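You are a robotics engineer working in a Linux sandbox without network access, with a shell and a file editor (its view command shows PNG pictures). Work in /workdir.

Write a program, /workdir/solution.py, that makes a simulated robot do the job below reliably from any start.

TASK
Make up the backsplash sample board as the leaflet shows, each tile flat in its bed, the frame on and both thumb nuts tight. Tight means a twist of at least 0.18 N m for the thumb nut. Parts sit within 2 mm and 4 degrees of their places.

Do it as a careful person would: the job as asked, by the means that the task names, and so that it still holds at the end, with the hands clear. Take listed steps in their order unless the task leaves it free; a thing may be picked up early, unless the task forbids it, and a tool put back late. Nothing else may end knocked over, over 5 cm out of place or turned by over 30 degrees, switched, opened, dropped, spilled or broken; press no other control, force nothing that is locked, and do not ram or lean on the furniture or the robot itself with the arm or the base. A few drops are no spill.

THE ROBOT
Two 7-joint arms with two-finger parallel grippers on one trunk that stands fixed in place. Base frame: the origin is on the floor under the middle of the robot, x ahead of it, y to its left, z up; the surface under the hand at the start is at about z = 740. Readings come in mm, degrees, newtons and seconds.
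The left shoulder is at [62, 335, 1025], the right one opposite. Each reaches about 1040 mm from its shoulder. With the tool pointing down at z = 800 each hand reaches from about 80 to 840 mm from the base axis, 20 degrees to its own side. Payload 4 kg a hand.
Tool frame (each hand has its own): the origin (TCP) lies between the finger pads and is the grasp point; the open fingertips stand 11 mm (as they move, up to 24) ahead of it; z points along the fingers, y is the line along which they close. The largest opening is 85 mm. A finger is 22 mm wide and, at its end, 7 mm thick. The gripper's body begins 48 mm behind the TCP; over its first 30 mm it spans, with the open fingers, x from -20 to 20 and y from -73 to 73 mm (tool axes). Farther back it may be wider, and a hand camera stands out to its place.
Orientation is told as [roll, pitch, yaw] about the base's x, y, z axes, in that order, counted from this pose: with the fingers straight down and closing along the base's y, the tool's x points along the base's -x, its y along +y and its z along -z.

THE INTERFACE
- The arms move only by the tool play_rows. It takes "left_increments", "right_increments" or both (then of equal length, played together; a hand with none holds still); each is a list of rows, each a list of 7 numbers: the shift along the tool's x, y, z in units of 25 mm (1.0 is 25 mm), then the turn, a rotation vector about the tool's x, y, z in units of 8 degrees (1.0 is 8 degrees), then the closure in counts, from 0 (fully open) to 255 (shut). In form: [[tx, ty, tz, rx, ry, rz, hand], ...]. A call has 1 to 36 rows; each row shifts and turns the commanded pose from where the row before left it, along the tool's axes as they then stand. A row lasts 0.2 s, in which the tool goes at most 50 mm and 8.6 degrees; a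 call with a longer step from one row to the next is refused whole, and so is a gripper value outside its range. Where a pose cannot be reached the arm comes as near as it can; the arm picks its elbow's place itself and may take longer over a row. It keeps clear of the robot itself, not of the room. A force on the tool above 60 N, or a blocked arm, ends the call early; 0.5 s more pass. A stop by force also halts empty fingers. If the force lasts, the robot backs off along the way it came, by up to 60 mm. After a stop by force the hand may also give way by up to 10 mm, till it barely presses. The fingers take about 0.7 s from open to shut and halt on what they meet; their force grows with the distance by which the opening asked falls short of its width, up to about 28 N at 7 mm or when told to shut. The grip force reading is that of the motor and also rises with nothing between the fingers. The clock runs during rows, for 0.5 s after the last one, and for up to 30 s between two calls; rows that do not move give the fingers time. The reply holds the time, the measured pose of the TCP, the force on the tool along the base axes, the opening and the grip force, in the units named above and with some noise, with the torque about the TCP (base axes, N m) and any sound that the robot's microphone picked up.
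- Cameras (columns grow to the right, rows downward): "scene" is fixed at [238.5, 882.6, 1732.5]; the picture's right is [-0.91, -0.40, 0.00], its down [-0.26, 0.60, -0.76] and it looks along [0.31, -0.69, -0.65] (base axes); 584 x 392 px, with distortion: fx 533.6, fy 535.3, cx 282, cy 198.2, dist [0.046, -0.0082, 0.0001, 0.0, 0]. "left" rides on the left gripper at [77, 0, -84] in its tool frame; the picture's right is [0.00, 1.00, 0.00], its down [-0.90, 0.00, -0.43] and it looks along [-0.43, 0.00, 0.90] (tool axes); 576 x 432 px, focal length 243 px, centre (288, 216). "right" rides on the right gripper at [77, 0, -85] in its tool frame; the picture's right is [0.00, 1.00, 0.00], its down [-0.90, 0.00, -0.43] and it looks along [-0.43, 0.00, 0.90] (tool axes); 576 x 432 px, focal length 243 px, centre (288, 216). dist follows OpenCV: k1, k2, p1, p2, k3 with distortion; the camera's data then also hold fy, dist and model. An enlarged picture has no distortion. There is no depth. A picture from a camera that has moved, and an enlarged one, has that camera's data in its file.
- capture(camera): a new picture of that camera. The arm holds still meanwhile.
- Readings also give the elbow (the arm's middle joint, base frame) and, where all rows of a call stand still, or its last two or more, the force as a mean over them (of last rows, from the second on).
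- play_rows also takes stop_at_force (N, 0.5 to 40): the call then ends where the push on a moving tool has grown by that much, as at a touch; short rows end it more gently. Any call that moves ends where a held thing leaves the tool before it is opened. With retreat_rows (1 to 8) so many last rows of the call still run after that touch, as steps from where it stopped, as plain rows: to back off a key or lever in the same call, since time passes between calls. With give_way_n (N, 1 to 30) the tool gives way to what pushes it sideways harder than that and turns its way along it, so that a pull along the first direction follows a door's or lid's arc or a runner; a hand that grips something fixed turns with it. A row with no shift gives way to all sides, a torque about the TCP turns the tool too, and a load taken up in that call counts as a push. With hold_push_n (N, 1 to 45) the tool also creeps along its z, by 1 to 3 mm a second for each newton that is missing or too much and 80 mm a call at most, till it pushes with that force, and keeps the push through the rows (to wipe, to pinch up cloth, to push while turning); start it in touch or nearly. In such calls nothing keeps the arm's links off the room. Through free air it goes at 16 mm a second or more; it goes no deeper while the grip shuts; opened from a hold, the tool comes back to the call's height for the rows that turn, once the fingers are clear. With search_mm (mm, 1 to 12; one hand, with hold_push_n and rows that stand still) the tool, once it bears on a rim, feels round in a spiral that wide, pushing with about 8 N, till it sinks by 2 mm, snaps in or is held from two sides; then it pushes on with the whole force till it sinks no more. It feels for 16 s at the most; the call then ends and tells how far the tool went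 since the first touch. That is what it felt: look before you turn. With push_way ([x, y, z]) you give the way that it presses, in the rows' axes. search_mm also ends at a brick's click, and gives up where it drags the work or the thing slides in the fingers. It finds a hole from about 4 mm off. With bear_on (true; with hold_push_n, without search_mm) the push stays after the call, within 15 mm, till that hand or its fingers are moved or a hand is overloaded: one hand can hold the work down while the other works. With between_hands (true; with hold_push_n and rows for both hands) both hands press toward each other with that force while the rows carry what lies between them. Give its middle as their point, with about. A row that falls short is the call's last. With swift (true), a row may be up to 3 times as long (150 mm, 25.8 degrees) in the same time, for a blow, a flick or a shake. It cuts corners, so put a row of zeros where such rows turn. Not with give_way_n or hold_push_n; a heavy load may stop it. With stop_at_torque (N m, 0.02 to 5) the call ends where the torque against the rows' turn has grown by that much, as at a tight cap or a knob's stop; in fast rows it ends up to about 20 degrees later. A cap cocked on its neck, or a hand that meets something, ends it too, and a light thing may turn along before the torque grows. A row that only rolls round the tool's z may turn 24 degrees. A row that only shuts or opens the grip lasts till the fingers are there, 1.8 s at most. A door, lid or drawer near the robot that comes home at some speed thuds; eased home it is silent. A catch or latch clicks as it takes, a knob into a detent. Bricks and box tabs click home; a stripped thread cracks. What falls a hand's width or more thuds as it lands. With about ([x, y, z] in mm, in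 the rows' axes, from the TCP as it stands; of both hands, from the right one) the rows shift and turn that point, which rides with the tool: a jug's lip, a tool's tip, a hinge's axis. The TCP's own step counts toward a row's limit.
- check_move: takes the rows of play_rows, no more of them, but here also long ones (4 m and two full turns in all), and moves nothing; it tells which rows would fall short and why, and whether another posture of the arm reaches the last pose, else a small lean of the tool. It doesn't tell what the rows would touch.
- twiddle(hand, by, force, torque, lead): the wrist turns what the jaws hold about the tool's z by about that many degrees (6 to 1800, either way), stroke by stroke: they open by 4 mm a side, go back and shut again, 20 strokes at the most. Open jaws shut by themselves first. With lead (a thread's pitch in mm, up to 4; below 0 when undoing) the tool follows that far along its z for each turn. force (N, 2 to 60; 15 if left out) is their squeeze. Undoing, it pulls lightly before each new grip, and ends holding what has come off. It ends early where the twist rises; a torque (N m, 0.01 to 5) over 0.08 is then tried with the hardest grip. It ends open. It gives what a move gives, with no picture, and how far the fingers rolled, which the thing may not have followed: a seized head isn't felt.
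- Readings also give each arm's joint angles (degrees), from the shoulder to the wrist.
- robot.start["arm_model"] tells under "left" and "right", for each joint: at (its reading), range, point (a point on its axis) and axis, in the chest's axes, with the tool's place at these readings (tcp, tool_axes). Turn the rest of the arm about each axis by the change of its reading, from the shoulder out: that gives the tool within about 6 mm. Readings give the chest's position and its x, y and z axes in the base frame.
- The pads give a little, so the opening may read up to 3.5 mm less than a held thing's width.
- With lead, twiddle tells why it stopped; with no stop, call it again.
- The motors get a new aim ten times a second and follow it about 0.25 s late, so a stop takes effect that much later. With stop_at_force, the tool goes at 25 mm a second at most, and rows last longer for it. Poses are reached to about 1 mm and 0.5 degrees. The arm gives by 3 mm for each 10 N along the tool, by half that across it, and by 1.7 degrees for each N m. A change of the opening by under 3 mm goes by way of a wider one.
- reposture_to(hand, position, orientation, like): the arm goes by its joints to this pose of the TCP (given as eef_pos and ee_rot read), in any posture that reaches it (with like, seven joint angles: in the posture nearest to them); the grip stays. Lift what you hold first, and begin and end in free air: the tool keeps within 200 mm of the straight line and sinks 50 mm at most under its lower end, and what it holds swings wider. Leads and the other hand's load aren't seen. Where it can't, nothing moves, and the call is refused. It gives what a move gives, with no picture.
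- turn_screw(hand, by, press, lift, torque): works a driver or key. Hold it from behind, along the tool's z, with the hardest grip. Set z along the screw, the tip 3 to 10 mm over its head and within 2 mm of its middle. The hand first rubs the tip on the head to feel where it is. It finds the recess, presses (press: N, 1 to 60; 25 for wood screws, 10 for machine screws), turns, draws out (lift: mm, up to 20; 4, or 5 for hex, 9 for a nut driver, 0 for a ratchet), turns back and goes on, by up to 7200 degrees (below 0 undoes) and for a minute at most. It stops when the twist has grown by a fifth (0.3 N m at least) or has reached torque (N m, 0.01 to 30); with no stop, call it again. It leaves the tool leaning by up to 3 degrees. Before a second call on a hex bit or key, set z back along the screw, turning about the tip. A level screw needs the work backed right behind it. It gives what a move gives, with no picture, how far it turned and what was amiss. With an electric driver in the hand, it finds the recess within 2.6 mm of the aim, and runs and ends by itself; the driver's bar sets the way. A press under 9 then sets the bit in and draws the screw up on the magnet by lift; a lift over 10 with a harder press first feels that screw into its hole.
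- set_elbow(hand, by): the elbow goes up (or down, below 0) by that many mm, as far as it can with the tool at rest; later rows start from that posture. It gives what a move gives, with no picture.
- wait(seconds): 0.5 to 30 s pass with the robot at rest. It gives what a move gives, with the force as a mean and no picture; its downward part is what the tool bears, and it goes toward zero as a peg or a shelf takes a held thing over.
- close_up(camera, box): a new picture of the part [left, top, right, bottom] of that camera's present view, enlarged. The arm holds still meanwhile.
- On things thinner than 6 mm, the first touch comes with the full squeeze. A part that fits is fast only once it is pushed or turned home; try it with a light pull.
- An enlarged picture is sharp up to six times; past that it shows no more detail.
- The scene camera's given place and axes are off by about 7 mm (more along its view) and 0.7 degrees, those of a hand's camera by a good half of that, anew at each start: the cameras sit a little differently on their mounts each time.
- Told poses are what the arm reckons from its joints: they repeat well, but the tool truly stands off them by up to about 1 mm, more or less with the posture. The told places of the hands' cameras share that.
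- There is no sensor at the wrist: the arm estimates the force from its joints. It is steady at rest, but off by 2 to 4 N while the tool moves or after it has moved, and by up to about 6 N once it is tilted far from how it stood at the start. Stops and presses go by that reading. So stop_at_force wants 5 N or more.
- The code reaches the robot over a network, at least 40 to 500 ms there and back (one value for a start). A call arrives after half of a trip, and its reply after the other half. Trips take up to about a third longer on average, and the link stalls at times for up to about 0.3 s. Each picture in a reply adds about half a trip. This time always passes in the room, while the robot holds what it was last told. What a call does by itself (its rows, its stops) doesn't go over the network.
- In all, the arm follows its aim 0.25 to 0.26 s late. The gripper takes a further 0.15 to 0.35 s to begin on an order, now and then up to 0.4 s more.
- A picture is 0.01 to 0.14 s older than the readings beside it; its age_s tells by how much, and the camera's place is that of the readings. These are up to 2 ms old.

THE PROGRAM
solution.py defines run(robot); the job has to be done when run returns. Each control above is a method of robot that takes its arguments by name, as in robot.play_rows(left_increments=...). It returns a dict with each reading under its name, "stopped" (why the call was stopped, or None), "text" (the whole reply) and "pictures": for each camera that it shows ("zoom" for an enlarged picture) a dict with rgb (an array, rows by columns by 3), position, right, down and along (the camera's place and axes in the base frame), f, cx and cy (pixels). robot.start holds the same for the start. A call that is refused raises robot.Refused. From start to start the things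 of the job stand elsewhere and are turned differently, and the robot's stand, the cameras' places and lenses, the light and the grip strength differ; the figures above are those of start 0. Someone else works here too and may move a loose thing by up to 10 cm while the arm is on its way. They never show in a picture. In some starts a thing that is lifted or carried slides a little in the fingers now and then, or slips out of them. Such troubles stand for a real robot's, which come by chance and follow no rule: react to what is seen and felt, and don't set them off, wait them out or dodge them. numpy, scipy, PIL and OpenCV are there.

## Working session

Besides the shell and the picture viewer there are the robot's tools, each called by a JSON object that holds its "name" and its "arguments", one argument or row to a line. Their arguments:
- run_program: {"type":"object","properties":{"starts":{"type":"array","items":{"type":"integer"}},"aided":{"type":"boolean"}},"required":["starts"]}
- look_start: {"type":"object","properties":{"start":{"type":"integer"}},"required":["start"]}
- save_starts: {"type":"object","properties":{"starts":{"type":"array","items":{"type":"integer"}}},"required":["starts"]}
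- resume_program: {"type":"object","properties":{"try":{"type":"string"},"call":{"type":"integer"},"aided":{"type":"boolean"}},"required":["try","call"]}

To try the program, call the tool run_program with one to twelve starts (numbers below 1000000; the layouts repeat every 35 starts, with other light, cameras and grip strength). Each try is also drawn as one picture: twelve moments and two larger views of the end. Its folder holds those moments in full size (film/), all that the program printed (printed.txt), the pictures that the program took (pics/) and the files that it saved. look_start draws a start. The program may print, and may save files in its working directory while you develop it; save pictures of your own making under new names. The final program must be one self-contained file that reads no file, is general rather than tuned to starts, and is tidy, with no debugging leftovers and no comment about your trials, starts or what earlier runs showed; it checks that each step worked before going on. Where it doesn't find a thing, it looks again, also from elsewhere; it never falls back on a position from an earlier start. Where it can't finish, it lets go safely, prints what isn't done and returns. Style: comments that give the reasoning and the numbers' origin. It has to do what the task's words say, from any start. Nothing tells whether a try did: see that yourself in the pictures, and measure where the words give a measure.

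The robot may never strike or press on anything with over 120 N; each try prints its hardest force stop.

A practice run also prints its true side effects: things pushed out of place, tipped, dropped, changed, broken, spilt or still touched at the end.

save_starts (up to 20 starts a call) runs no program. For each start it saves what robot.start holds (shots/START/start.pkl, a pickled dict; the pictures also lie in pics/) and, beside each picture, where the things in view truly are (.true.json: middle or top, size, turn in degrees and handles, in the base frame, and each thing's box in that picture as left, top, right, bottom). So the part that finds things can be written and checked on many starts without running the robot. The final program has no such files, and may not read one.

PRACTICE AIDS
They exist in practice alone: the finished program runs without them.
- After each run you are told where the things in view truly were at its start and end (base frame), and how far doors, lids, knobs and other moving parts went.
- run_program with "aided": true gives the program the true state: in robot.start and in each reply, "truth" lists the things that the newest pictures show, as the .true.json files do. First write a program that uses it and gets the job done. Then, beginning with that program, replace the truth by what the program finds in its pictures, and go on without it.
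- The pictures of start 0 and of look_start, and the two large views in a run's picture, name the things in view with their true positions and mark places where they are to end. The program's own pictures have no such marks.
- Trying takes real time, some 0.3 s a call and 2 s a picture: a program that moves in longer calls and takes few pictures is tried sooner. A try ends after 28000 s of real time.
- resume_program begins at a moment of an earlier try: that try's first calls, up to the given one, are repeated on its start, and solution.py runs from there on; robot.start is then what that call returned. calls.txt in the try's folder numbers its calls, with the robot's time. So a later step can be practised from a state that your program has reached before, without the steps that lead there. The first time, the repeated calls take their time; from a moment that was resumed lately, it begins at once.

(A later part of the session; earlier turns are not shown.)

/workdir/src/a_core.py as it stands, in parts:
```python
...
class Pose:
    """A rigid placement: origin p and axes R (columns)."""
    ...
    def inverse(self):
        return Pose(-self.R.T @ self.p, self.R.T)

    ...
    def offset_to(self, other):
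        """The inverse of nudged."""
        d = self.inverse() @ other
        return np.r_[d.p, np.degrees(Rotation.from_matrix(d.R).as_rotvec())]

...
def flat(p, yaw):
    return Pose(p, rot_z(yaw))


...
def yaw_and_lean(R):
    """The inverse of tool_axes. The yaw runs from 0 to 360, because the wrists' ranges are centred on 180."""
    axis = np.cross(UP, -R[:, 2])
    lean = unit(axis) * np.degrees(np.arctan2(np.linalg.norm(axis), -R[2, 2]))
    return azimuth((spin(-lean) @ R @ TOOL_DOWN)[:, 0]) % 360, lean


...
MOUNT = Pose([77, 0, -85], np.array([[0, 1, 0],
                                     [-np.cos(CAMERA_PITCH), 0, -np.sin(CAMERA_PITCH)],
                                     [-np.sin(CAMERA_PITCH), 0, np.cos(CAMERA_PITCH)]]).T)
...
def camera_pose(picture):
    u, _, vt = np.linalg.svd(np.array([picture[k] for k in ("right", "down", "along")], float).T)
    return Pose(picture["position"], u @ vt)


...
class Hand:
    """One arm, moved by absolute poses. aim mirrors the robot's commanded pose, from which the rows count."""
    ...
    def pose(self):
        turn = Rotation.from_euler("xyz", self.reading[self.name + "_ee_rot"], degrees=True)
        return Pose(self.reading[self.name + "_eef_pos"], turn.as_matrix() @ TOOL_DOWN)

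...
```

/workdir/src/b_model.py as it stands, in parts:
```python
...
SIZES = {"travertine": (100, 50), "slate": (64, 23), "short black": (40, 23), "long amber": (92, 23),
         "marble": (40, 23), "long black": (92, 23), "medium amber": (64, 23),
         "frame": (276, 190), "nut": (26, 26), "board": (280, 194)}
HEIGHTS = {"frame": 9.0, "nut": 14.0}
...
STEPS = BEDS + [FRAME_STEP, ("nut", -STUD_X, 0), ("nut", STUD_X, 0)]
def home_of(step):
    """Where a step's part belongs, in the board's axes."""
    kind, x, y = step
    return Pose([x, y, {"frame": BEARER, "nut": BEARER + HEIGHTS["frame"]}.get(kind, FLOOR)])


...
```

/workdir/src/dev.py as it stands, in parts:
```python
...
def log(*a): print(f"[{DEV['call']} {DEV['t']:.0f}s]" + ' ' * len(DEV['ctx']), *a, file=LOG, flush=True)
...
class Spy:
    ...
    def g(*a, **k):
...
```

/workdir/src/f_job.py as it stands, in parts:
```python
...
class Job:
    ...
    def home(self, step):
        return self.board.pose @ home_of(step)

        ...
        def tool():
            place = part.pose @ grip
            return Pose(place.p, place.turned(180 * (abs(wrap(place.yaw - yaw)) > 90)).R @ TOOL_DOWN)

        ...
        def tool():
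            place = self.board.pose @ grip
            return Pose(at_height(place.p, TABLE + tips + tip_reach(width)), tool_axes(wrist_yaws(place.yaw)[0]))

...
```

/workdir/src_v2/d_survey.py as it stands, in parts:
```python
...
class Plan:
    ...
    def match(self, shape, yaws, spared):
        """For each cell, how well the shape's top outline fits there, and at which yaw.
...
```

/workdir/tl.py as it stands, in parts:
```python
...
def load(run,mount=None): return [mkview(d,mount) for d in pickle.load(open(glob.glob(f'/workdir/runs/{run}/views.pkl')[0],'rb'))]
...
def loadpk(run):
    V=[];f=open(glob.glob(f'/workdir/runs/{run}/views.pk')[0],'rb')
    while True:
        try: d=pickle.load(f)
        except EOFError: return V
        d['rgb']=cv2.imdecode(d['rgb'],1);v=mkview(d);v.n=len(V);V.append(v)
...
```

```bash
cd /workdir; cat t15.py tl.py sv.py; sed -n 8,34p runs/016_start19/log.txt | cut -c1-200;  sed -n 54,66p runs/016_start19/log.txt | cut -c1-200
```

```text
from tl import *
from multiprocessing import Pool
def job(run):
    V=loadpk(run);out=[];prev=None
    for v in V:
        d=v.d
        first = d['load'] and (v.f>260 or d['load']=='frame') and not (prev and prev.d['load']==d['load'] and prev.tag==v.tag and (prev.f>260 or d['load']=='frame' or V[v.n-2].d['load']==d['load']))
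        prev=v
        if not first: continue
        k=d['load'];nom=Pose(*(d.get('gripped') or d['held']))
        grip=Pose(nom.inverse()([0,0,tip_reach(v.opening)-3]));shape=SHAPES[k].about(grip.p)
        fits=[locate([v],(v.tool@nom@grip).nudged(np.array(m,float)),shape,s,held=True) for m,s in IN_HAND.get(k,IN_HAND['tile'])]
        if fits[0].support<.9 or fits[1].merit>1.1*fits[0].merit:
          out.append(f'{run[4:]} v{v.n} {k[:8]:8s} '+' | '.join(f'{np.round((v.tool@nom@grip).offset_to(f.pose),1)} s{f.support:.2f} n{f.count}' for i,f in enumerate(fits)))
    return out
if __name__=='__main__':
  with Pool(2) as p:
    for o in p.map(job,['014_start0','014_start8']+[f'015_start{s}' for s in (2,8,15,20,21,26)]): print('\n'.join(o))
# dev loader
import glob,pickle,json,sys,time,itertools
for f in sorted(glob.glob('/workdir/src/[a-z]_*.py')): exec(compile(open(f).read(),f,'exec'))
def mkview(d,mount=None):
    tool=Pose(*d['tool']); m=mount or (tool.inverse()@Pose(*d['camera']))
    v=View(dict(rgb=d['rgb'],f=d['f'],cx=d['centre'][0]+.5,cy=d['centre'][1]+.5),tool,m,d['opening']); v.tag=d['tag']; v.d=d
    return v
def load(run,mount=None): return [mkview(d,mount) for d in pickle.load(open(glob.glob(f'/workdir/runs/{run}/views.pkl')[0],'rb'))]
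def canvas(v,k=2): return cv2.resize(v.rgb[:,:,::-1],None,fx=k,fy=k,interpolation=cv2.INTER_CUBIC)
def dl(im,v,a,b,col,k=2):
    u=(v.project(np.array([a,b]))+.5)*k-.5
    if abs(u).max()<1e4: cv2.line(im,tuple(int(x*16) for x in u[0]),tuple(int(x*16) for x in u[1]),col,1,cv2.LINE_AA,4)
def dshape(im,v,pose,sh,col=(0,0,255),k=2):
    for p,h in zip(sh.points,sh.halves): dl(im,v,pose(p-h*.5),pose(p+h*.5),col,k)
def dblock(im,v,b,col=(0,255,0),k=2):
    for s in itertools.product((1,-1),repeat=3):
        for i in range(3):
            if s[i]>0:
                t=np.array(s);t[i]=-1;dl(im,v,b.pose(b.half*s),b.pose(b.half*t),col,k)
def tile_ims(ims,cols,out):
    ims=list(ims)
    while len(ims)%cols: ims.append(ims[0]*0)
    cv2.imwrite(out,np.vstack([np.hstack(ims[i:i+cols]) for i in range(0,len(ims),cols)]))
def P(p): return f'{np.round(p.p,2).tolist()} yaw {p.yaw:.2f} tilt {p.tilt:.2f}'
np.set_printoptions(suppress=True,linewidth=200)
S11=(2,5,8,14,20,26,27,31,34,56)
def truth11(s): return pickle.load(open(f'runs/011_start{s}/truth.pkl','rb'))
def tp(t): return flat([*t['centre'][:2],t['foot_top_z'][0]],t['yaw'])
def S(f,ref): return f'{np.round(ref.offset_to(f.pose),2)} s{f.support:.2f} n{f.count}'
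def resid(v,pose,sh,bl=(),held=False,reach=.6,key=None):
    p=Profiles(v,pose,sh,reach,bl,held);o,w=p.peaks(reach);o=o/p.scale;out={}
    for k in np.flatnonzero(w>.3):
        i=p.index[k];out.setdefault(key(sh.points[i],sh.outs[i],p.crease[k]),[]).append(o[k])
    return {k:(len(x),round(float(np.median(x)),2)) for k,x in sorted(out.items())}
def load11(s):
    M=pickle.load(open('mounts11.pkl','rb'));V=load(f'011_start{s}')
    for v in V: v.camera=v.tool@Pose(*M[s,v.d['hand']])
    return V
def loadpk(run):
    V=[];f=open(glob.glob(f'/workdir/runs/{run}/views.pk')[0],'rb')
    while True:
        try: d=pickle.load(f)
        except EOFError: return V
        d['rgb']=cv2.imdecode(d['rgb'],1);v=mkview(d);v.n=len(V);V.append(v)
def sheet(V,idx,out='pics/s.png',cols=3,k=1):
    ims=[]
    for i in idx:
        im=cv2.resize(canvas(V[i],k),(576*k,432*k));cv2.putText(im,f'v{i} {V[i].tag}',(4,16),0,.5,(0,255,255));ims.append(im)
    tile_ims(ims,cols,out)
from tl import *
V=loadpk(sys.argv[1]);idx=[int(a) for a in sys.argv[2:]];sheet(V,idx,cols=3 if len(idx)>4 else 2)
[39 98s]  feel False -0.6
[44 107s]   > survey
[59 135s]  found board@[624, 72, 740]/-1 frame@[650, 322, 741]/2 travertine@[658, -286, 740]/88 travertine@[744, -230, 740]/84 travertine@[764, -108, 740]/140 travertine@[644, -158, 740]/88 long amber
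[59 135s]  > pick right travertine@[644, -158, 740]/88 [0.0, 0.0, 0.0] y0.0 t0.0
[61 147s]   fit travertine  [v17] 10 [ 0.95 -1.49 -1.39  0.02 -0.18 -4.19] s0.82 n81
[66 156s] picked ground 0.13 o 49.9 held [ 0.    0.   22.97] j [4.6, 60.1, -25.3, 67.3, 25.8, 57.9, 51.3]
[66 156s] > lay_tile right [travertine,-52,54]
[69 162s]  load v18 travertine [-2.73 -0.13 -1.47 -0.04  0.05  0.22] s1.00 n60
[73 165s]  fit board  [v19,v20] 8 [ 0.87  2.78 -0.99  0.52 -0.17  1.51] s0.65 n110
[82 175s]  settled [ 0.27  0.02  0.13 -0.14  0.05 -0.24]
[84 178s]  > check_tile [travertine,-52,54]
[88 180s]   fit board  [v21,v22] 6 [ 0.12 -0.09 -1.08  0.18 -0.09  0.02] s0.74 n160
[88 180s]   fit travertine  [v22] 0.8 [-0.19 -0.11  0.2   0.11 -0.18 -0.69] s0.62 n37
[88 180s]   fit travertine  [v22] 6 [ 5.59 -1.07  6.24 -0.73 -1.17  0.02] s0.95 n81
[88 180s]   fit travertine  [v22] 6 [ 5.13 -0.09  1.32  0.07 -2.42 -0.36] s0.91 n83
[90 185s]   press 2.4
[96 195s]   fit board  [v23,v24] 6 [ 0.11  0.11 -0.8   0.23 -0.15  0.  ] s0.73 n135
[96 195s]   fit travertine  [v24] 0.8 [-0.02  0.48 -0.26 -0.02  0.45  0.04] s0.91 n63
[96 195s]   fit travertine  [v24] 6 [-0.15  0.5  -2.61 -0.18  0.81  0.08] s0.89 n61
[96 195s]   fit travertine  [v24] 6 [-0.33  3.46  1.22  0.51 -2.29  0.03] s0.68 n49
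[98 201s]   press -0.3
[100 206s]   press -0.1
[101 208s] TRUTH ('travertine', -52, 54) [754.0, 764.0] 0 [-1.7 -0.2]
[101 208s] > transfer right travertine@[744, -230, 740]/84 [610.0, -90.0, 740.0] y90.4 t0.0
[101 208s]   > pick right travertine@[744, -230, 740]/84 [0.0, 0.0, 0.0] y0.0 t0.0
[106 214s]    fit travertine  [v25] 10 [ 1.63  0.59 -1.21  0.01 -0.16  0.28] s0.73 n66
[106 214s]    lean [v25] travertine@[744, -230, 740]/84 [743.8, -228.7, 737.6] y84.1 t0.9 s0.89 n67
[171 313s] picked ground 0.08 o 23.2 held [ 0.    0.   25.72] j [-9.6, 46.0, -0.4, 94.3, 0.3, 39.8, -10.4]
[171 313s] > lay_tile right [slate,-70,13.50]
[174 321s]  load v33 slate [ 4.36  0.13 -1.69 -0.13  0.35  0.5 ] s0.94 n34
[177 323s]  fit board  [v34,v35] 8 [ 1.48  0.54 -1.31  0.57 -0.14  0.19] s0.67 n117
[187 333s]  settled [ 0.17  0.34 -0.31 -0.36  0.05 -0.18]
[189 336s]  > check_tile [slate,-70,13.50]
[193 339s]   fit board  [v36,v37] 6 [ 0.05  0.23 -0.99  0.26 -0.2  -0.13] s0.76 n169
[193 339s]   fit slate  [v37] 0.8 [-0.16 -0.    1.17  0.02  0.07 -0.94] s0.88 n46
[193 339s]   fit slate  [v37] 6 [ 4.52  0.01  0.88  0.91 -2.66 -1.19] s0.97 n59
[193 339s]   fit slate  [v37] 6 [ 4.5   0.34  3.01  0.89 -2.66 -1.28] s0.97 n59
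[195 344s]   press 2.7
[201 354s]   fit board  [v38,v39] 6 [-0.02 -0.11 -1.34  0.16 -0.09 -0.01] s0.79 n156
[201 354s]   fit slate  [v39] 0.8 [ 0.23  0.34  1.79 -0.03  0.22 -0.18] s1.00 n56
```

```bash
cd /workdir; cat > t19.py <<'E'
from tl import *
# in-hand truth vs. measured, for the views taken while holding
for run in sys.argv[1:]:
    V=loadpk(run)
    for i,v in enumerate(V):
        d=v.d
        if not d['load'] or not d['truth']: continue
        k=d['load']; g=v.tool@Pose(*d['gripped']); h=v.tool@Pose(*d['held'])
        T=[t for t in d['truth'] if abs(t['size'][0]-SIZES[k][0])<1.5 and abs(t['size'][1]-SIZES[k][1])<1.5]
        if not T: continue
        t=min(T,key=lambda t:np.linalg.norm(np.array(t['centre'])-g.p))
        c=np.array(t['centre'],float)
        print(run[4:],f'v{i}',k,v.tag[-22:],'true-gripped',np.round(g.inverse()(c)-[0,0,HEIGHTS.get(k,10)/2],1),'tilt',t['tilt'],'held-gripped',np.round(g.offset_to(h),1))
E
python3 t19.py 016_start19 | head -50
```

```text
start19 v18 travertine lay_tile true-gripped [-4.4 -0.6 -0.1] tilt 0 held-gripped [0. 0. 0. 0. 0. 0.]
start19 v19 travertine lay_tile true-gripped [-3.8 -0.8 -0.2] tilt 0 held-gripped [-2.7 -0.1 -1.5 -0.   0.1  0.2]
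start19 v20 travertine lay_tile true-gripped [-4.  -0.8 -0.6] tilt 0 held-gripped [-2.7 -0.1 -1.5 -0.   0.1  0.2]
start19 v27 travertine lay_tile true-gripped [-1.2  0.8  0.2] tilt 0 held-gripped [0. 0. 0. 0. 0. 0.]
start19 v28 travertine lay_tile true-gripped [-1.2  0.9 -0.3] tilt 1 held-gripped [-0.6  0.1 -1.6  0.2 -0.1 -0. ]
start19 v29 travertine lay_tile true-gripped [-1.2  1.1 -0.2] tilt 1 held-gripped [-0.6  0.1 -1.6  0.2 -0.1 -0. ]
start19 v33 slate lay_tile true-gripped [5.1 1.4 0.2] tilt 0 held-gripped [0. 0. 0. 0. 0. 0.]
start19 v34 slate lay_tile true-gripped [ 5.4  1.2 -0.7] tilt 0 held-gripped [ 4.4  0.1 -1.7 -0.1  0.4  0.5]
start19 v35 slate lay_tile true-gripped [ 5.4  1.2 -0.8] tilt 0 held-gripped [ 4.4  0.1 -1.7 -0.1  0.4  0.5]
start19 v43 short black lay_tile true-gripped [ 5.9  1.6 -0.6] tilt 0 held-gripped [0. 0. 0. 0. 0. 0.]
start19 v44 short black lay_tile true-gripped [ 5.6  1.6 -0.5] tilt 1 held-gripped [ 5.2  0.1 -3.  -0.6  0.1  0.1]
start19 v45 short black lay_tile true-gripped [ 5.6  1.5 -0.5] tilt 1 held-gripped [ 5.2  0.1 -3.  -0.6  0.1  0.1]
start19 v60 long amber lay_tile true-gripped [-1.6  1.   0.2] tilt 0 held-gripped [0. 0. 0. 0. 0. 0.]
start19 v61 long amber lay_tile true-gripped [-1.1  1.2 -0.3] tilt 1 held-gripped [-0.7  0.  -1.9 -0.1  0.2  0.2]
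start19 v62 long amber lay_tile true-gripped [-1.2  1.2 -0.3] tilt 1 held-gripped [-0.7  0.  -1.9 -0.1  0.2  0.2]
start19 v68 marble lay_tile true-gripped [-4.3 -1.7 -0.6] tilt 0 held-gripped [0. 0. 0. 0. 0. 0.]
start19 v69 marble lay_tile true-gripped [-4.8 -0.6 -0.2] tilt 0 held-gripped [-3.6 -0.1 -1.6  0.5  0.3  0.1]
start19 v70 marble lay_tile true-gripped [-4.8 -0.7 -0.3] tilt 0 held-gripped [-3.6 -0.1 -1.6  0.5  0.3  0.1]
start19 v76 long black lay_tile true-gripped [-2.8 -2.3 -0.2] tilt 0 held-gripped [0. 0. 0. 0. 0. 0.]
start19 v77 long black lay_tile true-gripped [-3.  -1.2 -0.3] tilt 0 held-gripped [-2.4 -0.1 -3.2  0.1  0.   0.3]
start19 v78 long black lay_tile true-gripped [-3.  -1.2 -0.2] tilt 0 held-gripped [-2.4 -0.1 -3.2  0.1  0.   0.3]
start19 v86 medium amber lay_tile true-gripped [ 0.2 -0.4  0.7] tilt 0 held-gripped [0. 0. 0. 0. 0. 0.]
start19 v87 medium amber lay_tile true-gripped [-0.1 -1.   0.5] tilt 0 held-gripped [-0.9 -0.1 -2.  -0.4  0.7  0. ]
start19 v88 medium amber lay_tile true-gripped [-0.2 -1.   0.4] tilt 0 held-gripped [-0.9 -0.1 -2.  -0.4  0.7  0. ]
start19 v94 travertine lay_tile true-gripped [-2.5 -1.4 -0. ] tilt 0 held-gripped [0. 0. 0. 0. 0. 0.]
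start19 v95 travertine lay_tile true-gripped [-3.1 -1.1 -0.4] tilt 0 held-gripped [-2.  -0.1 -1.6  0.  -0.2  0.2]
start19 v96 travertine lay_tile true-gripped [-4.  -1.1 -0.2] tilt 0 held-gripped [-2.  -0.1 -1.6  0.  -0.2  0.2]
start19 v105 travertine lay_tile true-gripped [-0.3  0.6 -0.3] tilt 0 held-gripped [0. 0. 0. 0. 0. 0.]
start19 v106 travertine lay_tile true-gripped [-0.9  0.8 -0.2] tilt 1 held-gripped [-0.2 -0.  -1.2 -0.6  0.2 -0. ]
start19 v107 travertine lay_tile true-gripped [-0.9  0.8 -0.3] tilt 1 held-gripped [-0.2 -0.  -1.2 -0.6  0.2 -0. ]
start19 v111 frame put_frame true-gripped [-0.3 -0.8  0.5] tilt 0 held-gripped [0. 0. 0. 0. 0. 0.]
start19 v112 frame put_frame true-gripped [-0.4 -1.   0.6] tilt 1 held-gripped [-0.5 -0.1 -2.3 -0.8  0.7 -0.2]
start19 v121 nut put_nut true-gripped [ 1.2 -0.8 -0.1] tilt 1 held-gripped [0. 0. 0. 0. 0. 0.]
start19 v122 nut put_nut true-gripped [ 1.8 -0.9  0.4] tilt 0 held-gripped [ 0.7 -0.  -1.1  0.4 -0.2  0. ]
```

```bash
cd /workdir; cat > t20.py <<'E'
from tl import *
# where did the tile end relative to the aim, in the gripped axes
for run in sys.argv[1:]:
    V=loadpk(run)
    for i,v in enumerate(V[:-1]):
        d=v.d; n=V[i+1]
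        if not d['load'] or n.d['load'] or 'check_tile' not in n.tag: continue
        k=d['load']; g=v.tool@Pose(*d['gripped']); h=v.tool@Pose(*d['held'])
        def tr(d,p,name=None):
            T=[t for t in d['truth'] if (name in t['name'] if name else abs(t['size'][0]-SIZES[k][0])<1.5 and abs(t['size'][1]-SIZES[k][1])<1.5)]
            return min(T,key=lambda t:np.linalg.norm(np.array(t['centre'])-p))
        t0=tr(d,g.p); t1=tr(n.d,g.p); b0=tr(d,g.p,'board'); b1=tr(n.d,g.p,'board')
        step=STEPS[len(d['done'])]
        B=flat([*b1['centre'][:2],740],Pose(*d['board']).yaw); home=B@home_of(step)
        e=g.R.T@(np.array(t1['centre'])-home([0,0,5]))
        print(run[4:],f'v{i}',f'{k:13s}','slide true',np.round(g.inverse()(np.array(t0['centre'],float))-[0,0,5],1),'meas',np.round(g.offset_to(h)[:3],1),'end',np.round(e,1),'tilt',t1['tilt'],'hover err',np.round(g.R.T@(np.array(t0['centre'])-home.p),1)[:2],'bel',np.round(g.R.T@(h.p-(Pose(*n.d['board'])@home_of(step)).p),1)[:2], 'board moved',np.round(np.array(b1['centre'])-b0['centre'],1)[:2])
E
python3 t20.py 016_start19 016_start21 016_start8 016_start26 016_start27
```

```text
start19 v20 travertine    slide true [-4.  -0.8 -0.6] meas [-2.7 -0.1 -1.5] end [ 3.  -0.9  2. ] tilt 2 hover err [ 3. -2.] bel [ 4.9 -1.6] board moved [0. 0.]
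start19 v29 travertine    slide true [-1.2  1.1 -0.2] meas [-0.6  0.1 -1.6] end [-0.4  0.4 -0. ] tilt 0 hover err [-2.5 -0.6] bel [-2.7 -0.5] board moved [0. 0.]
start19 v35 slate         slide true [ 5.4  1.2 -0.8] meas [ 4.4  0.1 -1.7] end [-4.   0.2  2. ] tilt 4 hover err [-2.9  0.2] bel [-3.1  0.3] board moved [0. 0.]
start19 v45 short black   slide true [ 5.6  1.5 -0.5] meas [ 5.2  0.1 -3. ] end [-4.1  1.5  4. ] tilt 0 hover err [-4.   0.7] bel [-3.5  0.6] board moved [0. 0.]
start19 v62 long amber    slide true [-1.2  1.2 -0.3] meas [-0.7  0.  -1.9] end [-0.1 -0.1  0. ] tilt 0 hover err [-0.  -0.1] bel [-0.5 -0.4] board moved [0. 0.]
start19 v70 marble        slide true [-4.8 -0.7 -0.3] meas [-3.6 -0.1 -1.6] end [ 3.9 -0.1  2. ] tilt 6 hover err [3.  0.7] bel [3.7 0.1] board moved [0. 0.]
start19 v78 long black    slide true [-3.  -1.2 -0.2] meas [-2.4 -0.1 -3.2] end [ 4.9 -2.4  4. ] tilt 0 hover err [ 4.9 -0.4] bel [4.4 0.1] board moved [0. 1.]
start19 v88 medium amber  slide true [-0.2 -1.   0.4] meas [-0.9 -0.1 -2. ] end [-0.1 -0.9  0. ] tilt 0 hover err [1.2 1.3] bel [1.  2.1] board moved [0. 0.]
start19 v96 travertine    slide true [-4.  -1.1 -0.2] meas [-2.  -0.1 -1.6] end [ 3.8 -0.8  2. ] tilt 2 hover err [1.8 0.2] bel [2.9 0.4] board moved [0. 0.]
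start19 v107 travertine    slide true [-0.9  0.8 -0.3] meas [-0.2 -0.  -1.2] end [ 0.3  0.3 -0. ] tilt 0 hover err [-1.7 -0.5] bel [-1.9 -1.1] board moved [0. 0.]
start21 v20 travertine    slide true [-1.2 -1.3 -2.1] meas [-0.1  0.3 -3.3] end [1.1 0.  0. ] tilt 0 hover err [-1.3 -1.5] bel [-1.5 -1.5] board moved [0. 0.]
start21 v26 travertine    slide true [-0.9 -1.   0.4] meas [-0.3  0.3 -0.3] end [ 0.6 -0.5  0. ] tilt 0 hover err [2.9 1.2] bel [2.1 1.3] board moved [0. 0.]
start21 v34 slate         slide true [-0.8 -0.8 -0.1] meas [ 0.2  0.3 -0.5] end [ 0.6 -0.4 -0. ] tilt 0 hover err [1.  0.6] bel [ 0.7 -0.2] board moved [0. 0.]
start21 v40 short black   slide true [-0.9 -1.4 -0. ] meas [-0.3  0.3 -1.1] end [ 0.4 -0.8  0. ] tilt 0 hover err [0.7 0.3] bel [-0.1  0.2] board moved [0. 0.]
start21 v46 long amber    slide true [1.7 1.6 0.8] meas [ 0.4 -0.4 -0.4] end [-0.9  0.4  0. ] tilt 0 hover err [0.2 1.2] bel [0.3 0.7] board moved [0. 0.]
start21 v52 marble        slide true [ 2.3  0.9 -1. ] meas [ 1.8 -0.3 -1.9] end [ 0.  -1.8  2. ] tilt 12 hover err [-0.7  0.3] bel [-0.1  0.7] board moved [0. 0.]
start21 v60 long black    slide true [1.6 1.4 0.4] meas [ 0.1 -0.3 -1.1] end [-0.9  0.9  0. ] tilt 0 hover err [-0.  -0.5] bel [ 0.1 -0.3] board moved [0. 0.]
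start21 v66 medium amber  slide true [-0.3 -1.2 -0.1] meas [ 0.3  0.3 -0.9] end [ 0.1 -0.8  0. ] tilt 0 hover err [ 1.2 -0. ] bel [0.4 0.3] board moved [0. 0.]
start21 v72 travertine    slide true [2.2 1.1 0.4] meas [ 0.8 -0.3 -0.4] end [ 0.4 -1.5  2. ] tilt 5 hover err [-0.4 -0.4] bel [-0.4  0.1] board moved [0. 0.]
start21 v92 travertine    slide true [-1.4 -0.8  0.8] meas [-0.5  0.3  0.1] end [-0.1 -1.  -0. ] tilt 0 hover err [ 0.  -0.1] bel [-0.4  0.1] board moved [0. 0.]
start8 v21 travertine    slide true [ 0.6 -0.6 -0.6] meas [-0.6 -0.4 -1.5] end [1.4 1.3 0. ] tilt 0 hover err [-0.6  1.4] bel [-2.1  0.5] board moved [0. 0.]
start8 v27 travertine    slide true [ 0.8  0.2 -1.2] meas [ 0.1 -0.4 -1.6] end [ 0.1 -1.1  0. ] tilt 0 hover err [-1.2  0.9] bel [-1.   0.9] board moved [0. 0.]
start8 v33 slate         slide true [ 0.9  0.  -0.9] meas [-0.   0.4 -1.8] end [0.3 0.  0. ] tilt 0 hover err [-0.8 -1.8] bel [-1.2 -2. ] board moved [0. 0.]
start8 v50 short black   slide true [-0.9 -0.4 -0.5] meas [-0.5  0.4 -2.1] end [-0.8 -3.2  2. ] tilt 12 hover err [-2.9 -1.1] bel [-2.4 -0.5] board moved [0. 0.]
start8 v60 long amber    slide true [-0.1  0.1 -1.4] meas [-0.3  0.4 -2.5] end [ 0.3 -0.7 -0. ] tilt 0 hover err [-0.5  1.3] bel [-0.4  1.4] board moved [0. 0.]
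start8 v67 marble        slide true [-0.5 -0.5 -2.7] meas [-0.6  0.4 -3.5] end [ 0.6 -1.7  2. ] tilt 12 hover err [ 0.7 -0.7] bel [ 1.1 -0. ] board moved [0. 0.]
start8 v75 long black    slide true [ 0.4 -0.7 -0.8] meas [-0.2  0.4 -2.3] end [-0.3 -1.2  2. ] tilt 11 hover err [-0.5 -1. ] bel [-0.5 -0.1] board moved [0. 0.]
start26 v20 travertine    slide true [0.5 0.4 0.1] meas [-0.4  0.4 -0.5] end [-0.5 -0.4 -0. ] tilt 0 hover err [0.4 0.6] bel [0.4 1.4] board moved [0. 0.]
start26 v28 travertine    slide true [-0.2  0.7 -0.2] meas [ 0.5 -0.5 -0.7] end [0.3 0.2 0. ] tilt 0 hover err [-1.7  1.3] bel [-1.4  1.1] board moved [0. 0.]
start26 v34 slate         slide true [0.2 0.9 0.1] meas [ 0.6 -0.4 -0.6] end [-0.2 -0.1 -0. ] tilt 0 hover err [-1.2  0.9] bel [-1.3  0.9] board moved [0. 0.]
start26 v42 short black   slide true [2.3 1.1 0.3] meas [ 1.   0.3 -1.6] end [ 0.   0.6 -0. ] tilt 0 hover err [2.  0.7] bel [1.3 0.3] board moved [0. 0.]
start26 v50 long amber    slide true [ 0.9  1.  -0. ] meas [-0.5  0.4 -1.2] end [ 0.  -1.7  2. ] tilt 12 hover err [0.1 0.2] bel [-1.  0.] board moved [0. 0.]
start26 v60 marble        slide true [ 0.   0.7 -0.3] meas [-1.9  0.4 -1. ] end [ 0.7 -0.3  0. ] tilt 0 hover err [ 0.6 -0.3] bel [-0.5 -0.1] board moved [0. 0.]
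start26 v66 long black    slide true [ 0.3  1.3 -0.2] meas [-0.5  0.4 -1. ] end [ 0.9 -0.7  0. ] tilt 0 hover err [-0.   0.5] bel [-0.2  0.2] board moved [0. 0.]
start26 v72 medium amber  slide true [-0.2  0.6 -0.3] meas [-0.1 -0.5 -1. ] end [ 0.2  0.1 -0. ] tilt 0 hover err [-1.8  0.4] bel [-2.4  0.5] board moved [0. 0.]
start26 v80 travertine    slide true [0.1 1.  0.7] meas [-0.7  0.4 -0.8] end [ 0.8 -0.3  0. ] tilt 0 hover err [1.7 0.6] bel [1.2 0.6] board moved [0. 0.]
start26 v88 travertine    slide true [-0.1  0.3  0.8] meas [-1.   0.4  0. ] end [ 1.  -0.2  0. ] tilt 0 hover err [-0.1 -0.9] bel [-0.6 -0.4] board moved [0. 0.]
start27 v21 travertine    slide true [2.2 0.3 0.1] meas [ 1.1 -0.2 -1.1] end [-1.5 -1.2  2. ] tilt 2 hover err [ 1.4 -0.9] bel [ 1.4 -0.7] board moved [0. 0.]
start27 v29 travertine    slide true [ 0.9 -0.3 -0.6] meas [-0.2  0.1 -2. ] end [-1.  -0.2 -0. ] tilt 0 hover err [-1.  -1.4] bel [-0.6 -0.9] board moved [0. 0.]
start27 v35 slate         slide true [ 0.5  0.  -5. ] meas [ 0.8  0.6 -6. ] end [ 0.6 -0.4 -0. ] tilt 0 hover err [0.9 0.5] bel [0.1 1.1] board moved [0. 0.]
start27 v45 short black   slide true [1.  0.  0.4] meas [-0.1 -0.2 -2.1] end [ 0.1 -0.5  0. ] tilt 0 hover err [ 0.1 -0.3] bel [-0.3 -0. ] board moved [0. 0.]
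start27 v51 long amber    slide true [ 1.1 -0.4  0.2] meas [ 0.5 -0.1 -2.1] end [-0.1  0.2  0. ] tilt 0 hover err [ 0.1 -1.9] bel [ 0.5 -1.2] board moved [0. 0.]
start27 v58 marble        slide true [ 1.3  0.4 -0. ] meas [ 0.8 -0.1 -1. ] end [ 0.2 -0.2 -0. ] tilt 0 hover err [-0.7  0.7] bel [-0.6  1. ] board moved [0. 0.]
start27 v65 long black    slide true [ 0.8 -0.  -0.3] meas [ 0.1 -0.2 -2.1] end [-1.1  0.4  0. ] tilt 0 hover err [ 0.4 -0.6] bel [ 0.3 -0. ] board moved [0. 0.]
start27 v77 medium amber  slide true [ 1.3  0.2 -0.3] meas [ 0.2 -0.3 -1.6] end [-0.2  0.2 -0. ] tilt 0 hover err [ 0.8 -0.7] bel [ 0.4 -0.6] board moved [0. 0.]
start27 v86 travertine    slide true [ 0.4 -0.3 -0.7] meas [ 0.3 -0.3 -1.4] end [ 0.1 -0.9  0. ] tilt 0 hover err [-2.  -0.9] bel [-1.5 -0.4] board moved [0. 0.]
start27 v94 travertine    slide true [-0.4 -0.3 -0.2] meas [ 0.2  0.3 -1.1] end [ 0.3 -0.2 -0. ] tilt 0 hover err [ 0.4 -0.2] bel [ 0.3 -0.3] board moved [0. 0.]
```

```bash
cd /workdir; grep -h "mount" runs/016_start*/log.txt | cut -c1-150; sed -n 1,10p runs/016_start19/log.txt | cut -c1-200; grep -A6 "> pick right" runs/016_start19/log.txt | grep -E "fit|lean" | cut -c1-160
```

```text
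[23 58s]   mount left [-1.09 -0.01 -5.22  0.07 -0.45  0.41] [645.5, 33.9, 740.0] y-174.2 t0.0
[31 77s]   mount right [ 0.37  2.44  6.33  0.36  0.04 -0.01] [645.1, 35.0, 740.0] y-174.0 t0.0
[24 58s]   mount left [-4.51  1.44  1.84  0.17  0.04  0.24] [658.7, 99.3, 740.0] y-0.9 t0.0
[33 78s]   mount right [-2.12  6.69  3.21 -0.09 -0.14 -0.16] [660.3, 100.5, 740.0] y-0.8 t0.0
[23 56s]   mount left [ 0.98 -2.59 -6.86  0.47  0.03 -0.16] [684.2, 118.6, 740.0] y-90.3 t0.0
[31 75s]   mount right [ 0.65 -0.8   4.6   0.03 -0.18 -0.03] [684.1, 118.6, 740.0] y-90.0 t0.0
[22 57s]   mount left [-1.82  1.77  8.83 -0.16  0.03  0.27] [666.5, -112.1, 740.0] y11.8 t0.0
[31 77s]   mount right [-0.7   3.45 -1.32  0.11 -0.06  0.02] [666.3, -114.1, 740.0] y11.7 t0.0
[25 67s]   mount left [3.62 0.53 5.43 0.55 0.05 0.16] [675.9, 23.2, 740.0] y5.5 t0.0
[35 91s]   mount right [ 5.59  0.25  0.56 -0.06 -0.19  0.45] [676.6, 22.3, 740.0] y5.3 t0.0
[23 61s]   mount left [ 1.89 -1.23 -5.4   0.38 -0.09  0.01] [657.5, -178.0, 740.0] y90.8 t0.0
[32 82s]   mount right [ 2.94 -1.69  5.14  0.21 -0.33  0.08] [658.8, -178.4, 740.0] y90.8 t0.0
[22 55s]   mount left [ 2.44 -2.35 -0.04  0.53 -0.33  0.09] [669.6, 138.4, 740.0] y175.4 t0.0
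[32 75s]   mount right [ 1.54 -4.34 -2.73  0.63 -0.87  0.42] [670.3, 138.1, 740.0] y174.9 t0.0
[24 62s]   mount left [ 0.8  -0.68 10.01  0.15  0.06  0.06] [688.6, 27.7, 740.0] y-0.7 t0.0
[32 82s]   mount right [ 3.87  2.4   2.17  0.3  -0.14  0.1 ] [687.8, 27.5, 740.0] y-0.8 t0.0
[24 57s]   mount left [ 0.77  0.32 -1.38  0.1   0.44 -0.61] [667.2, -59.7, 740.0] y-4.4 t0.0
[32 75s]   mount right [ 0.05 -6.93  3.1   0.05  0.21  0.16] [667.7, -59.2, 740.0] y-4.8 t0.0
[23 57s]   mount left [ 1.86 -0.29  8.6   0.34 -0.05  0.02] [722.7, 238.1, 740.0] y89.5 t0.0
[34 78s]   mount right [-3.27 -3.34  1.32 -0.43 -0.03  0.03] [723.6, 239.7, 740.0] y89.5 t0.0
[0 0s] > let_go
[0 0s]  > survey
[24 58s]   mount left [-4.51  1.44  1.84  0.17  0.04  0.24] [658.7, 99.3, 740.0] y-0.9 t0.0
[33 78s]   mount right [-2.12  6.69  3.21 -0.09 -0.14 -0.16] [660.3, 100.5, 740.0] y-0.8 t0.0
[33 78s] found board@[660, 101, 740]/-1 frame@[650, 322, 741]/2 travertine@[658, -286, 740]/88 travertine@[766, -108, 740]/140 travertine@[646, -158, 740]/84 travertine@[744, -228, 740]/84 long amber@
[33 78s] > pull_board [-40.0, -32.0, 0.0]
[37 94s]  fit board  [v11] 10 [-1.54 -1.5  -0.5  -0.24  0.25 -0.34] s0.81 n186
[39 98s]  feel False -0.6
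[44 107s]   > survey
[59 135s]  found board@[624, 72, 740]/-1 frame@[650, 322, 741]/2 travertine@[658, -286, 740]/88 travertine@[744, -230, 740]/84 travertine@[764, -108, 740]/140 travertine@[644, -158, 740]/88 long amber
[61 147s]   fit travertine  [v17] 10 [ 0.95 -1.49 -1.39  0.02 -0.18 -4.19] s0.82 n81
[73 165s]  fit board  [v19,v20] 8 [ 0.87  2.78 -0.99  0.52 -0.17  1.51] s0.65 n110
[106 214s]    fit travertine  [v25] 10 [ 1.63  0.59 -1.21  0.01 -0.16  0.28] s0.73 n66
[106 214s]    lean [v25] travertine@[744, -230, 740]/84 [743.8, -228.7, 737.6] y84.1 t0.9 s0.89 n67
[125 250s]   fit travertine  [v26] 10 [-0.01  0.52 -2.55 -0.11 -0.84 -0.02] s1.00 n74
[166 305s]   fit slate  [v32] 10 [ 4.24 -0.48 -1.67  0.07  0.25  0.81] s0.94 n62
[177 323s]  fit board  [v34,v35] 8 [ 1.48  0.54 -1.31  0.57 -0.14  0.19] s0.67 n117
[222 395s]   fit short black  [v42] 10 [ 1.35  0.23 -2.83 -0.05  0.07  0.  ] s1.00 n43
[235 416s]  fit board  [v44,v45] 8 [-0.17 -0.22 -1.15  0.21  0.11 -0.06] s0.64 n104
[281 485s]    fit long amber  [v52] 10 [ 3.02  2.4  -3.28 -0.15 -0.54 -2.01] s1.00 n51
[309 537s]    fit long amber  [v58] 10 [ 0.19  2.06 -3.09 -0.1  -0.51  1.48] s0.98 n53
[373 642s]   fit marble  [v67] 10 [-0.38  0.43 -1.24 -0.03 -0.36  0.02] s1.00 n41
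[413 703s]   fit long black  [v75] 10 [-1.1   1.04 -3.13 -0.04  0.36  1.45] s1.00 n58
[515 864s]   fit travertine  [v93] 10 [ 0.1   1.61 -2.55  0.03  0.69  1.43] s0.98 n74
[572 950s]    fit travertine  [v103] 10 [ 0.66  0.26 -1.37 -0.04 -0.03  0.02] s0.91 n71
```

```bash
cd /workdir; cat > t21.py <<'E'
from tl import *
import os
for s in sorted(int(x) for x in os.listdir('shots')):
    st=pickle.load(open(f'shots/{s}/start.pkl','rb'))
    class R: start=st
    o=[]
    for n in ('left','right'):
        h=Hand(R,n); c=camera_pose(st['pictures'][n])
        o.append(f"{n} yaw {yaw_and_lean(h.pose.R)[0]:.0f} bias {np.round(h.bias,1)} rot {np.round(h.pose.offset_to(c@MOUNT.inverse())[3:],2)}")
    print(s,*o)
E
python3 t21.py; head -5 runs/016_start19/calls.txt; ls runs/016_start19 runs/016_start19/pics | head -30
```

```text
0 left yaw 0 bias [-0.   0.6 -0. ] rot [-0.02 -0.03  0.07] right yaw 360 bias [-0.9 -1.   0.3] rot [-0.04  0.01  0.02]
1 left yaw 0 bias [-0.6  1.3 -0.5] rot [ 0.05  0.08 -0.06] right yaw 0 bias [ 0.8 -1.3 -0. ] rot [0.01 0.06 0.  ]
2 left yaw 0 bias [ 0.6 -0.5 -0.3] rot [-0.05  0.06 -0.09] right yaw 360 bias [-1.   0.6  0.6] rot [-0.08  0.01 -0.08]
3 left yaw 0 bias [ 0.7  0.4 -0.2] rot [ 0.03 -0.01 -0.06] right yaw 360 bias [-1.4 -0.6 -0.1] rot [-0.   -0.   -0.15]
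4 left yaw 0 bias [ 1.1 -0.  -0.5] rot [ 0.01 -0.05 -0.05] right yaw 0 bias [-1.6  0.3 -0.1] rot [ 0.07 -0.02 -0.02]
5 left yaw 0 bias [ 1.   0.5 -0.5] rot [0.03 0.01 0.02] right yaw 0 bias [-1.7 -0.3  0. ] rot [-0.01 -0.04 -0.02]
6 left yaw 0 bias [ 1.   0.  -0.4] rot [-0.06  0.12  0.03] right yaw 0 bias [-1.4  0.2  0.2] rot [-0.06  0.06 -0.03]
7 left yaw 360 bias [-0.1 -1.1 -0.1] rot [-0.09  0.09 -0.01] right yaw 360 bias [0.3 1.4 0.1] rot [-0.03  0.05  0.05]
8 left yaw 0 bias [ 0.2  1.2 -0.4] rot [ 0.09 -0.01  0.12] right yaw 0 bias [-1.3 -0.6  0.3] rot [0.04 0.06 0.1 ]
9 left yaw 0 bias [-0.9 -0.5 -0.6] rot [ 0.09 -0.09 -0.03] right yaw 0 bias [ 0.8  0.1 -0.2] rot [ 0.06 -0.12  0.06]
10 left yaw 0 bias [-1.3 -0.4 -0.3] rot [ 0.08  0.11 -0.04] right yaw 360 bias [ 1.4  0.2 -0. ] rot [-0.01  0.13 -0.05]
11 left yaw 0 bias [-1.1 -0.2 -0.2] rot [-0.02  0.05  0.11] right yaw 0 bias [1.5 0.4 0.1] rot [0.01 0.06 0.06]
12 left yaw 0 bias [ 0.5 -0.9 -0. ] rot [-0.08  0.04 -0.1 ] right yaw 0 bias [-1.   1.   0.1] rot [-0.08  0.01  0.  ]
13 left yaw 0 bias [-0.8 -1.3 -0.6] rot [-0.12  0.01 -0.04] right yaw 360 bias [1.1 1.  0.1] rot [-0.18  0.03 -0.06]
14 left yaw 0 bias [-1.1  0.3 -0.4] rot [ 0.02 -0.06  0.08] right yaw 0 bias [ 0.6 -0.7  0. ] rot [ 0.   -0.05  0.02]
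15 left yaw 0 bias [-0.1 -0.9 -0.8] rot [-0.03  0.   -0.02] right yaw 0 bias [ 0.2  1.7 -0. ] rot [-0.02 -0.08  0.02]
16 left yaw 0 bias [-0.4 -0.6 -0.3] rot [ 0.06  0.05 -0.01] right yaw 0 bias [0.6 1.2 0.2] rot [0.05 0.01 0.01]
17 left yaw 360 bias [-0.3  1.  -0.5] rot [-0.08  0.    0.06] right yaw 0 bias [ 0.2 -1.5  0.2] rot [-0.07  0.06  0.08]
18 left yaw 0 bias [1.  0.5 0.7] rot [ 0.01  0.06 -0.04] right yaw 360 bias [ 0.5 -0.9  0.4] rot [ 0.04  0.06 -0.07]
19 left yaw 0 bias [-1.3  0.6 -0.3] rot [ 0.03 -0.03  0.02] right yaw 0 bias [ 3.9 -0.3  1.3] rot [0.05 0.04 0.07]
20 left yaw 0 bias [-0.6  0.4  0.1] rot [ 0.11  0.07 -0.05] right yaw 0 bias [ 0.6 -0.8  0.1] rot [ 0.11  0.1  -0.02]
21 left yaw 0 bias [-0.  -0.9 -0.5] rot [ 0.04 -0.05  0.02] right yaw 0 bias [ 0.   1.1 -0.2] rot [ 0.05 -0.06  0.04]
22 left yaw 0 bias [ 0.2 -0.7 -0.2] rot [-0.04  0.04 -0.04] right yaw 0 bias [-0.6  0.5 -0. ] rot [-0.05 -0.    0.01]
23 left yaw 0 bias [ 1.1  0.3 -0.3] rot [-0.06  0.03  0.  ] right yaw 0 bias [-1.4  0.1  0.1] rot [ 0.02 -0.    0.03]
24 left yaw 0 bias [ 0.7 -0.2 -0.2] rot [-0.05  0.08 -0.1 ] right yaw 0 bias [-0.9  0.7  0.4] rot [-0.05  0.13 -0.01]
25 left yaw 0 bias [-1.3  0.1 -0.4] rot [-0.01  0.06 -0.03] right yaw 0 bias [ 1.2 -0.8 -0.1] rot [-0.04 -0.01 -0.04]
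26 left yaw 0 bias [-0.4  0.9 -0.5] rot [ 0.1  -0.06 -0.02] right yaw 360 bias [ 0.1 -0.9  0. ] rot [ 0.03 -0.03 -0.07]
27 left yaw 0 bias [ 0.2 -1.  -0.1] rot [ 0.02 -0.06 -0.02] right yaw 0 bias [-0.7  1.   0.2] rot [ 0.06 -0.06 -0.03]
28 left yaw 0 bias [-1.1 -0.2 -0.3] rot [-0.04  0.01  0.02] right yaw 0 bias [ 1.4 -0.3  0.2] rot [0.   0.04 0.06]
29 left yaw 360 bias [ 0.6  0.5 -0.4] rot [-0.01  0.   -0.04] right yaw 0 bias [-1.5 -0.6  0.1] rot [ 0.06  0.05 -0.04]
30 left yaw 0 bias [ 0.5 -1.  -0.6] rot [ 0.07 -0.03  0.1 ] right yaw 0 bias [-0.6  1.5 -0.1] rot [ 0.04 -0.06  0.01]
31 left yaw 0 bias [ 0.5 -0.6 -0.1] rot [-0.08  0.01 -0.06] right yaw 0 bias [-1.2  0.6  0.3] rot [-0.02  0.04 -0.09]
32 left yaw 0 bias [ 0.8  1.5 -0.2] rot [-0.07  0.08  0.02] right yaw 360 bias [-0.4 -1.5  0.4] rot [-0.01  0.12  0.  ]
33 left yaw 0 bias [-0.6  0.7 -0. ] rot [-0.02  0.04 -0.07] right yaw 0 bias [ 0.7 -1.3 -0. ] rot [ 0.01  0.03 -0.04]
34 left yaw 0 bias [ 0.6 -0.2  0. ] rot [0.   0.03 0.06] right yaw 0 bias [-1.1  1.1  0.1] rot [ 0.05 -0.02  0.1 ]
1 6.3 s reposture_to
2 13.1 s reposture_to
3 17.2 s play_rows
4 18.1 s play_rows
5 18.2 s close_up
runs/016_start19:
calls.txt
film
film.png
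log.txt
pics
printed.txt
solution.py
views.pk

runs/016_start19/pics:
000_left.json
000_left.png
000_right.json
000_right.png
000_scene.json
000_scene.png
008_zoom.json
008_zoom.png
010_zoom.json
010_zoom.png
013_zoom.json
013_zoom.png
018_zoom.json
018_zoom.png
021_zoom.json
021_zoom.png
028_left.json
028_left.png
030_left.json
```

```bash
cd /workdir; cat > t22.py <<'E'
from tl import *
import re
V=loadpk('016_start19')
st=pickle.load(open(f'shots/19/start.pkl','rb'))
class R: start=st
H={n:Hand(R,n) for n in ('left','right')}
print(st['right_eef_pos'],st['right_joint angles'],st['pictures']['right']['position'])
pos={}
for l in open('runs/016_start19/log.txt'):
    m=re.match(r'\[(\d+) \d+s\] +! play_rows (\[.*?\])',l)
    if m: pos[int(m[1])]=np.array(eval(m[2]))
for v in V:
    c=v.d['call']-1
    if c in pos and np.linalg.norm(pos[c]-v.tool.p)<10: print(v.n,v.d['hand'],np.round(v.tool.p),round(yaw_and_lean(v.tool.R)[0]),'bias now',np.round(pos[c]-(v.tool.p-H[v.d['hand']].bias),1))
E
python3 t22.py; cat runs/016_start19/pics/000_right.json; echo; cat runs/016_start19/pics/030_left.json
```

```text
[491.2, -232.2, 1014.4] [-25.5, 32.5, -62.9, 86.7, 29.2, 78.6, 140.5] [ 410.2 -231.9 1098. ]
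48 right [615.  88. 833.] 180 bias now [-0.8 -0.5  1.2]
50 right [616.  89. 834.] 180 bias now [-1.2 -0.1  1.1]
52 right [ 536. -255.  806.] 96 bias now [1.9 1.8 1.5]
53 right [ 678. -215. 1090.] 90 bias now [1.  1.5 1.2]
54 right [ 678. -525. 1090.] 90 bias now [0.4 1.6 1.1]
55 left [ 675.   89. 1090.] 90 bias now [-1.2 -0.4 -0.3]
56 left [ 675.  367. 1090.] 90 bias now [-1.4  0.  -0.4]
57 left [ 675.  647. 1091.] 90 bias now [-1.2  0.  -0.2]
58 right [ 542. -311.  805.] 92 bias now [1.5 1.6 1.2]
59 left [599. -99. 806.] 91 bias now [-1.4  0.2 -0.3]
60 left [680.  88. 799.] 160 bias now [-1.4 -0.7 -0.5]
61 left [679.  88. 798.] 180 bias now [-0.8 -0.1 -0.6]
63 left [678.  88. 833.] 180 bias now [-0.9 -0.  -0.5]
65 right [ 811. -237.  835.] 187 bias now [-1.1 -0.4  0.6]
66 right [ 741. -236.  835.] 187 bias now [-1.3 -1.   1.2]
67 right [ 745. -232.  805.] 255 bias now [ 0.8 -2.6  1.4]
68 right [546.  60. 799.] 160 bias now [-0.1  0.8  1.6]
69 right [550.  61. 796.] 180 bias now [-0.9 -0.3  0.9]
71 right [548.  61. 833.] 180 bias now [-1.1 -0.5  1.2]
73 right [548.  61. 833.] 180 bias now [-0.7 -0.3  1.2]
75 right [ 593. -319.  806.] 260 bias now [ 1.5 -2.8  1.7]
76 right [617.  60. 798.] 161 bias now [-0.7  0.3  1.2]
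77 right [620.  61. 799.] 180 bias now [-0.9 -0.   2.2]
79 right [617.  61. 833.] 180 bias now [-0.7 -0.5  1.4]
81 right [618.  62. 833.] 180 bias now [-1.1 -0.3  1.3]
83 right [619.  61. 834.] 180 bias now [-0.8 -0.3  1.6]
85 left [ 533. -138.  805.] 228 bias now [-1.  -0.  -0.3]
86 left [694.  63. 801.] 161 bias now [-0.4  0.3 -0.2]
87 left [695.  63. 798.] 180 bias now [-1.1 -0.  -0.2]
89 left [694.  61. 833.] 180 bias now [-0.9  0.  -0.6]
91 left [693.  61. 835.] 180 bias now [-0.9 -0.2 -0.5]
93 right [ 660. -282.  805.] 268 bias now [ 1.7 -2.4  1.4]
94 right [576.  20. 797.] 160 bias now [-0.1 -0.   1.4]
95 right [578.  21. 795.] 180 bias now [-0.8 -0.2  1.2]
97 right [577.  22. 833.] 180 bias now [-0.7 -0.4  1.6]
99 right [579.  21. 833.] 180 bias now [-0.6 -0.5  1.1]
101 right [ 772. -107.  835.] 198 bias now [-0.6 -1.1  1.7]
102 right [ 722. -127.  836.] 198 bias now [-1.  -1.4  1. ]
103 right [ 723. -128.  805.] 141 bias now [-0.3  0.8  1.2]
104 left [609. -90. 803.] 150 bias now [-0.9 -0.5  1.2]
105 left [677.  22. 797.] 160 bias now [-1.   0.4 -0.6]
106 left [677.  22. 793.] 180 bias now [-1.1 -0.3 -0.3]
108 left [675.  21. 833.] 180 bias now [-0.7  0.  -0.6]
110 left [647. 408. 852.] 182 bias now [-0.9  0.2 -0.9]
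111 left [593. 160. 822.] 180 bias now [-1.2  0.6 -0.7]
112 left [623. 160. 820.] 180 bias now [-0.9 -0.3  0.1]
113 left [623.  76. 910.] 180 bias now [-1.  -0.  -0.6]
114 left [623. 161. 850.] 180 bias now [-1.2  0.1 -0.4]
115 left [ 676.   37. 1089.] 90 bias now [-1.5  0.2 -0.1]
116 left [ 675.  318. 1090.] 90 bias now [-1.4  0.2 -0.6]
117 left [ 674.  598. 1089.] 90 bias now [-1.2  0.2 -0.1]
118 right [ 678. -265. 1090.] 90 bias now [1.  2.  0.8]
119 right [ 677. -576. 1090.] 90 bias now [1.1 1.9 1.3]
120 left [547. 471. 801.] 180 bias now [-0.9  0.1 -0.6]
121 left [493. 186. 824.] 160 bias now [-1.4  0.  -0.7]
122 left [493. 187. 820.] 160 bias now [-1.1 -0.2 -0.3]
{"position": [410.2, -231.9, 1098.0], "right": [0.0013, 1.0, 0.0009], "down": [0.9022, -0.0015, 0.4314], "along": [0.4314, 0.0003, -0.9022], "f": 242.6, "cx": 288.0, "cy": 216.0, "age_s": 0.087}
{"position": [731.8, 95.6, 994.8], "right": [-0.0044, -1.0, -0.0015], "down": [-0.9027, 0.0034, 0.4303], "along": [-0.4303, 0.0032, -0.9027], "f": 242.6, "cx": 288.0, "cy": 216.0, "age_s": 0.074}
```

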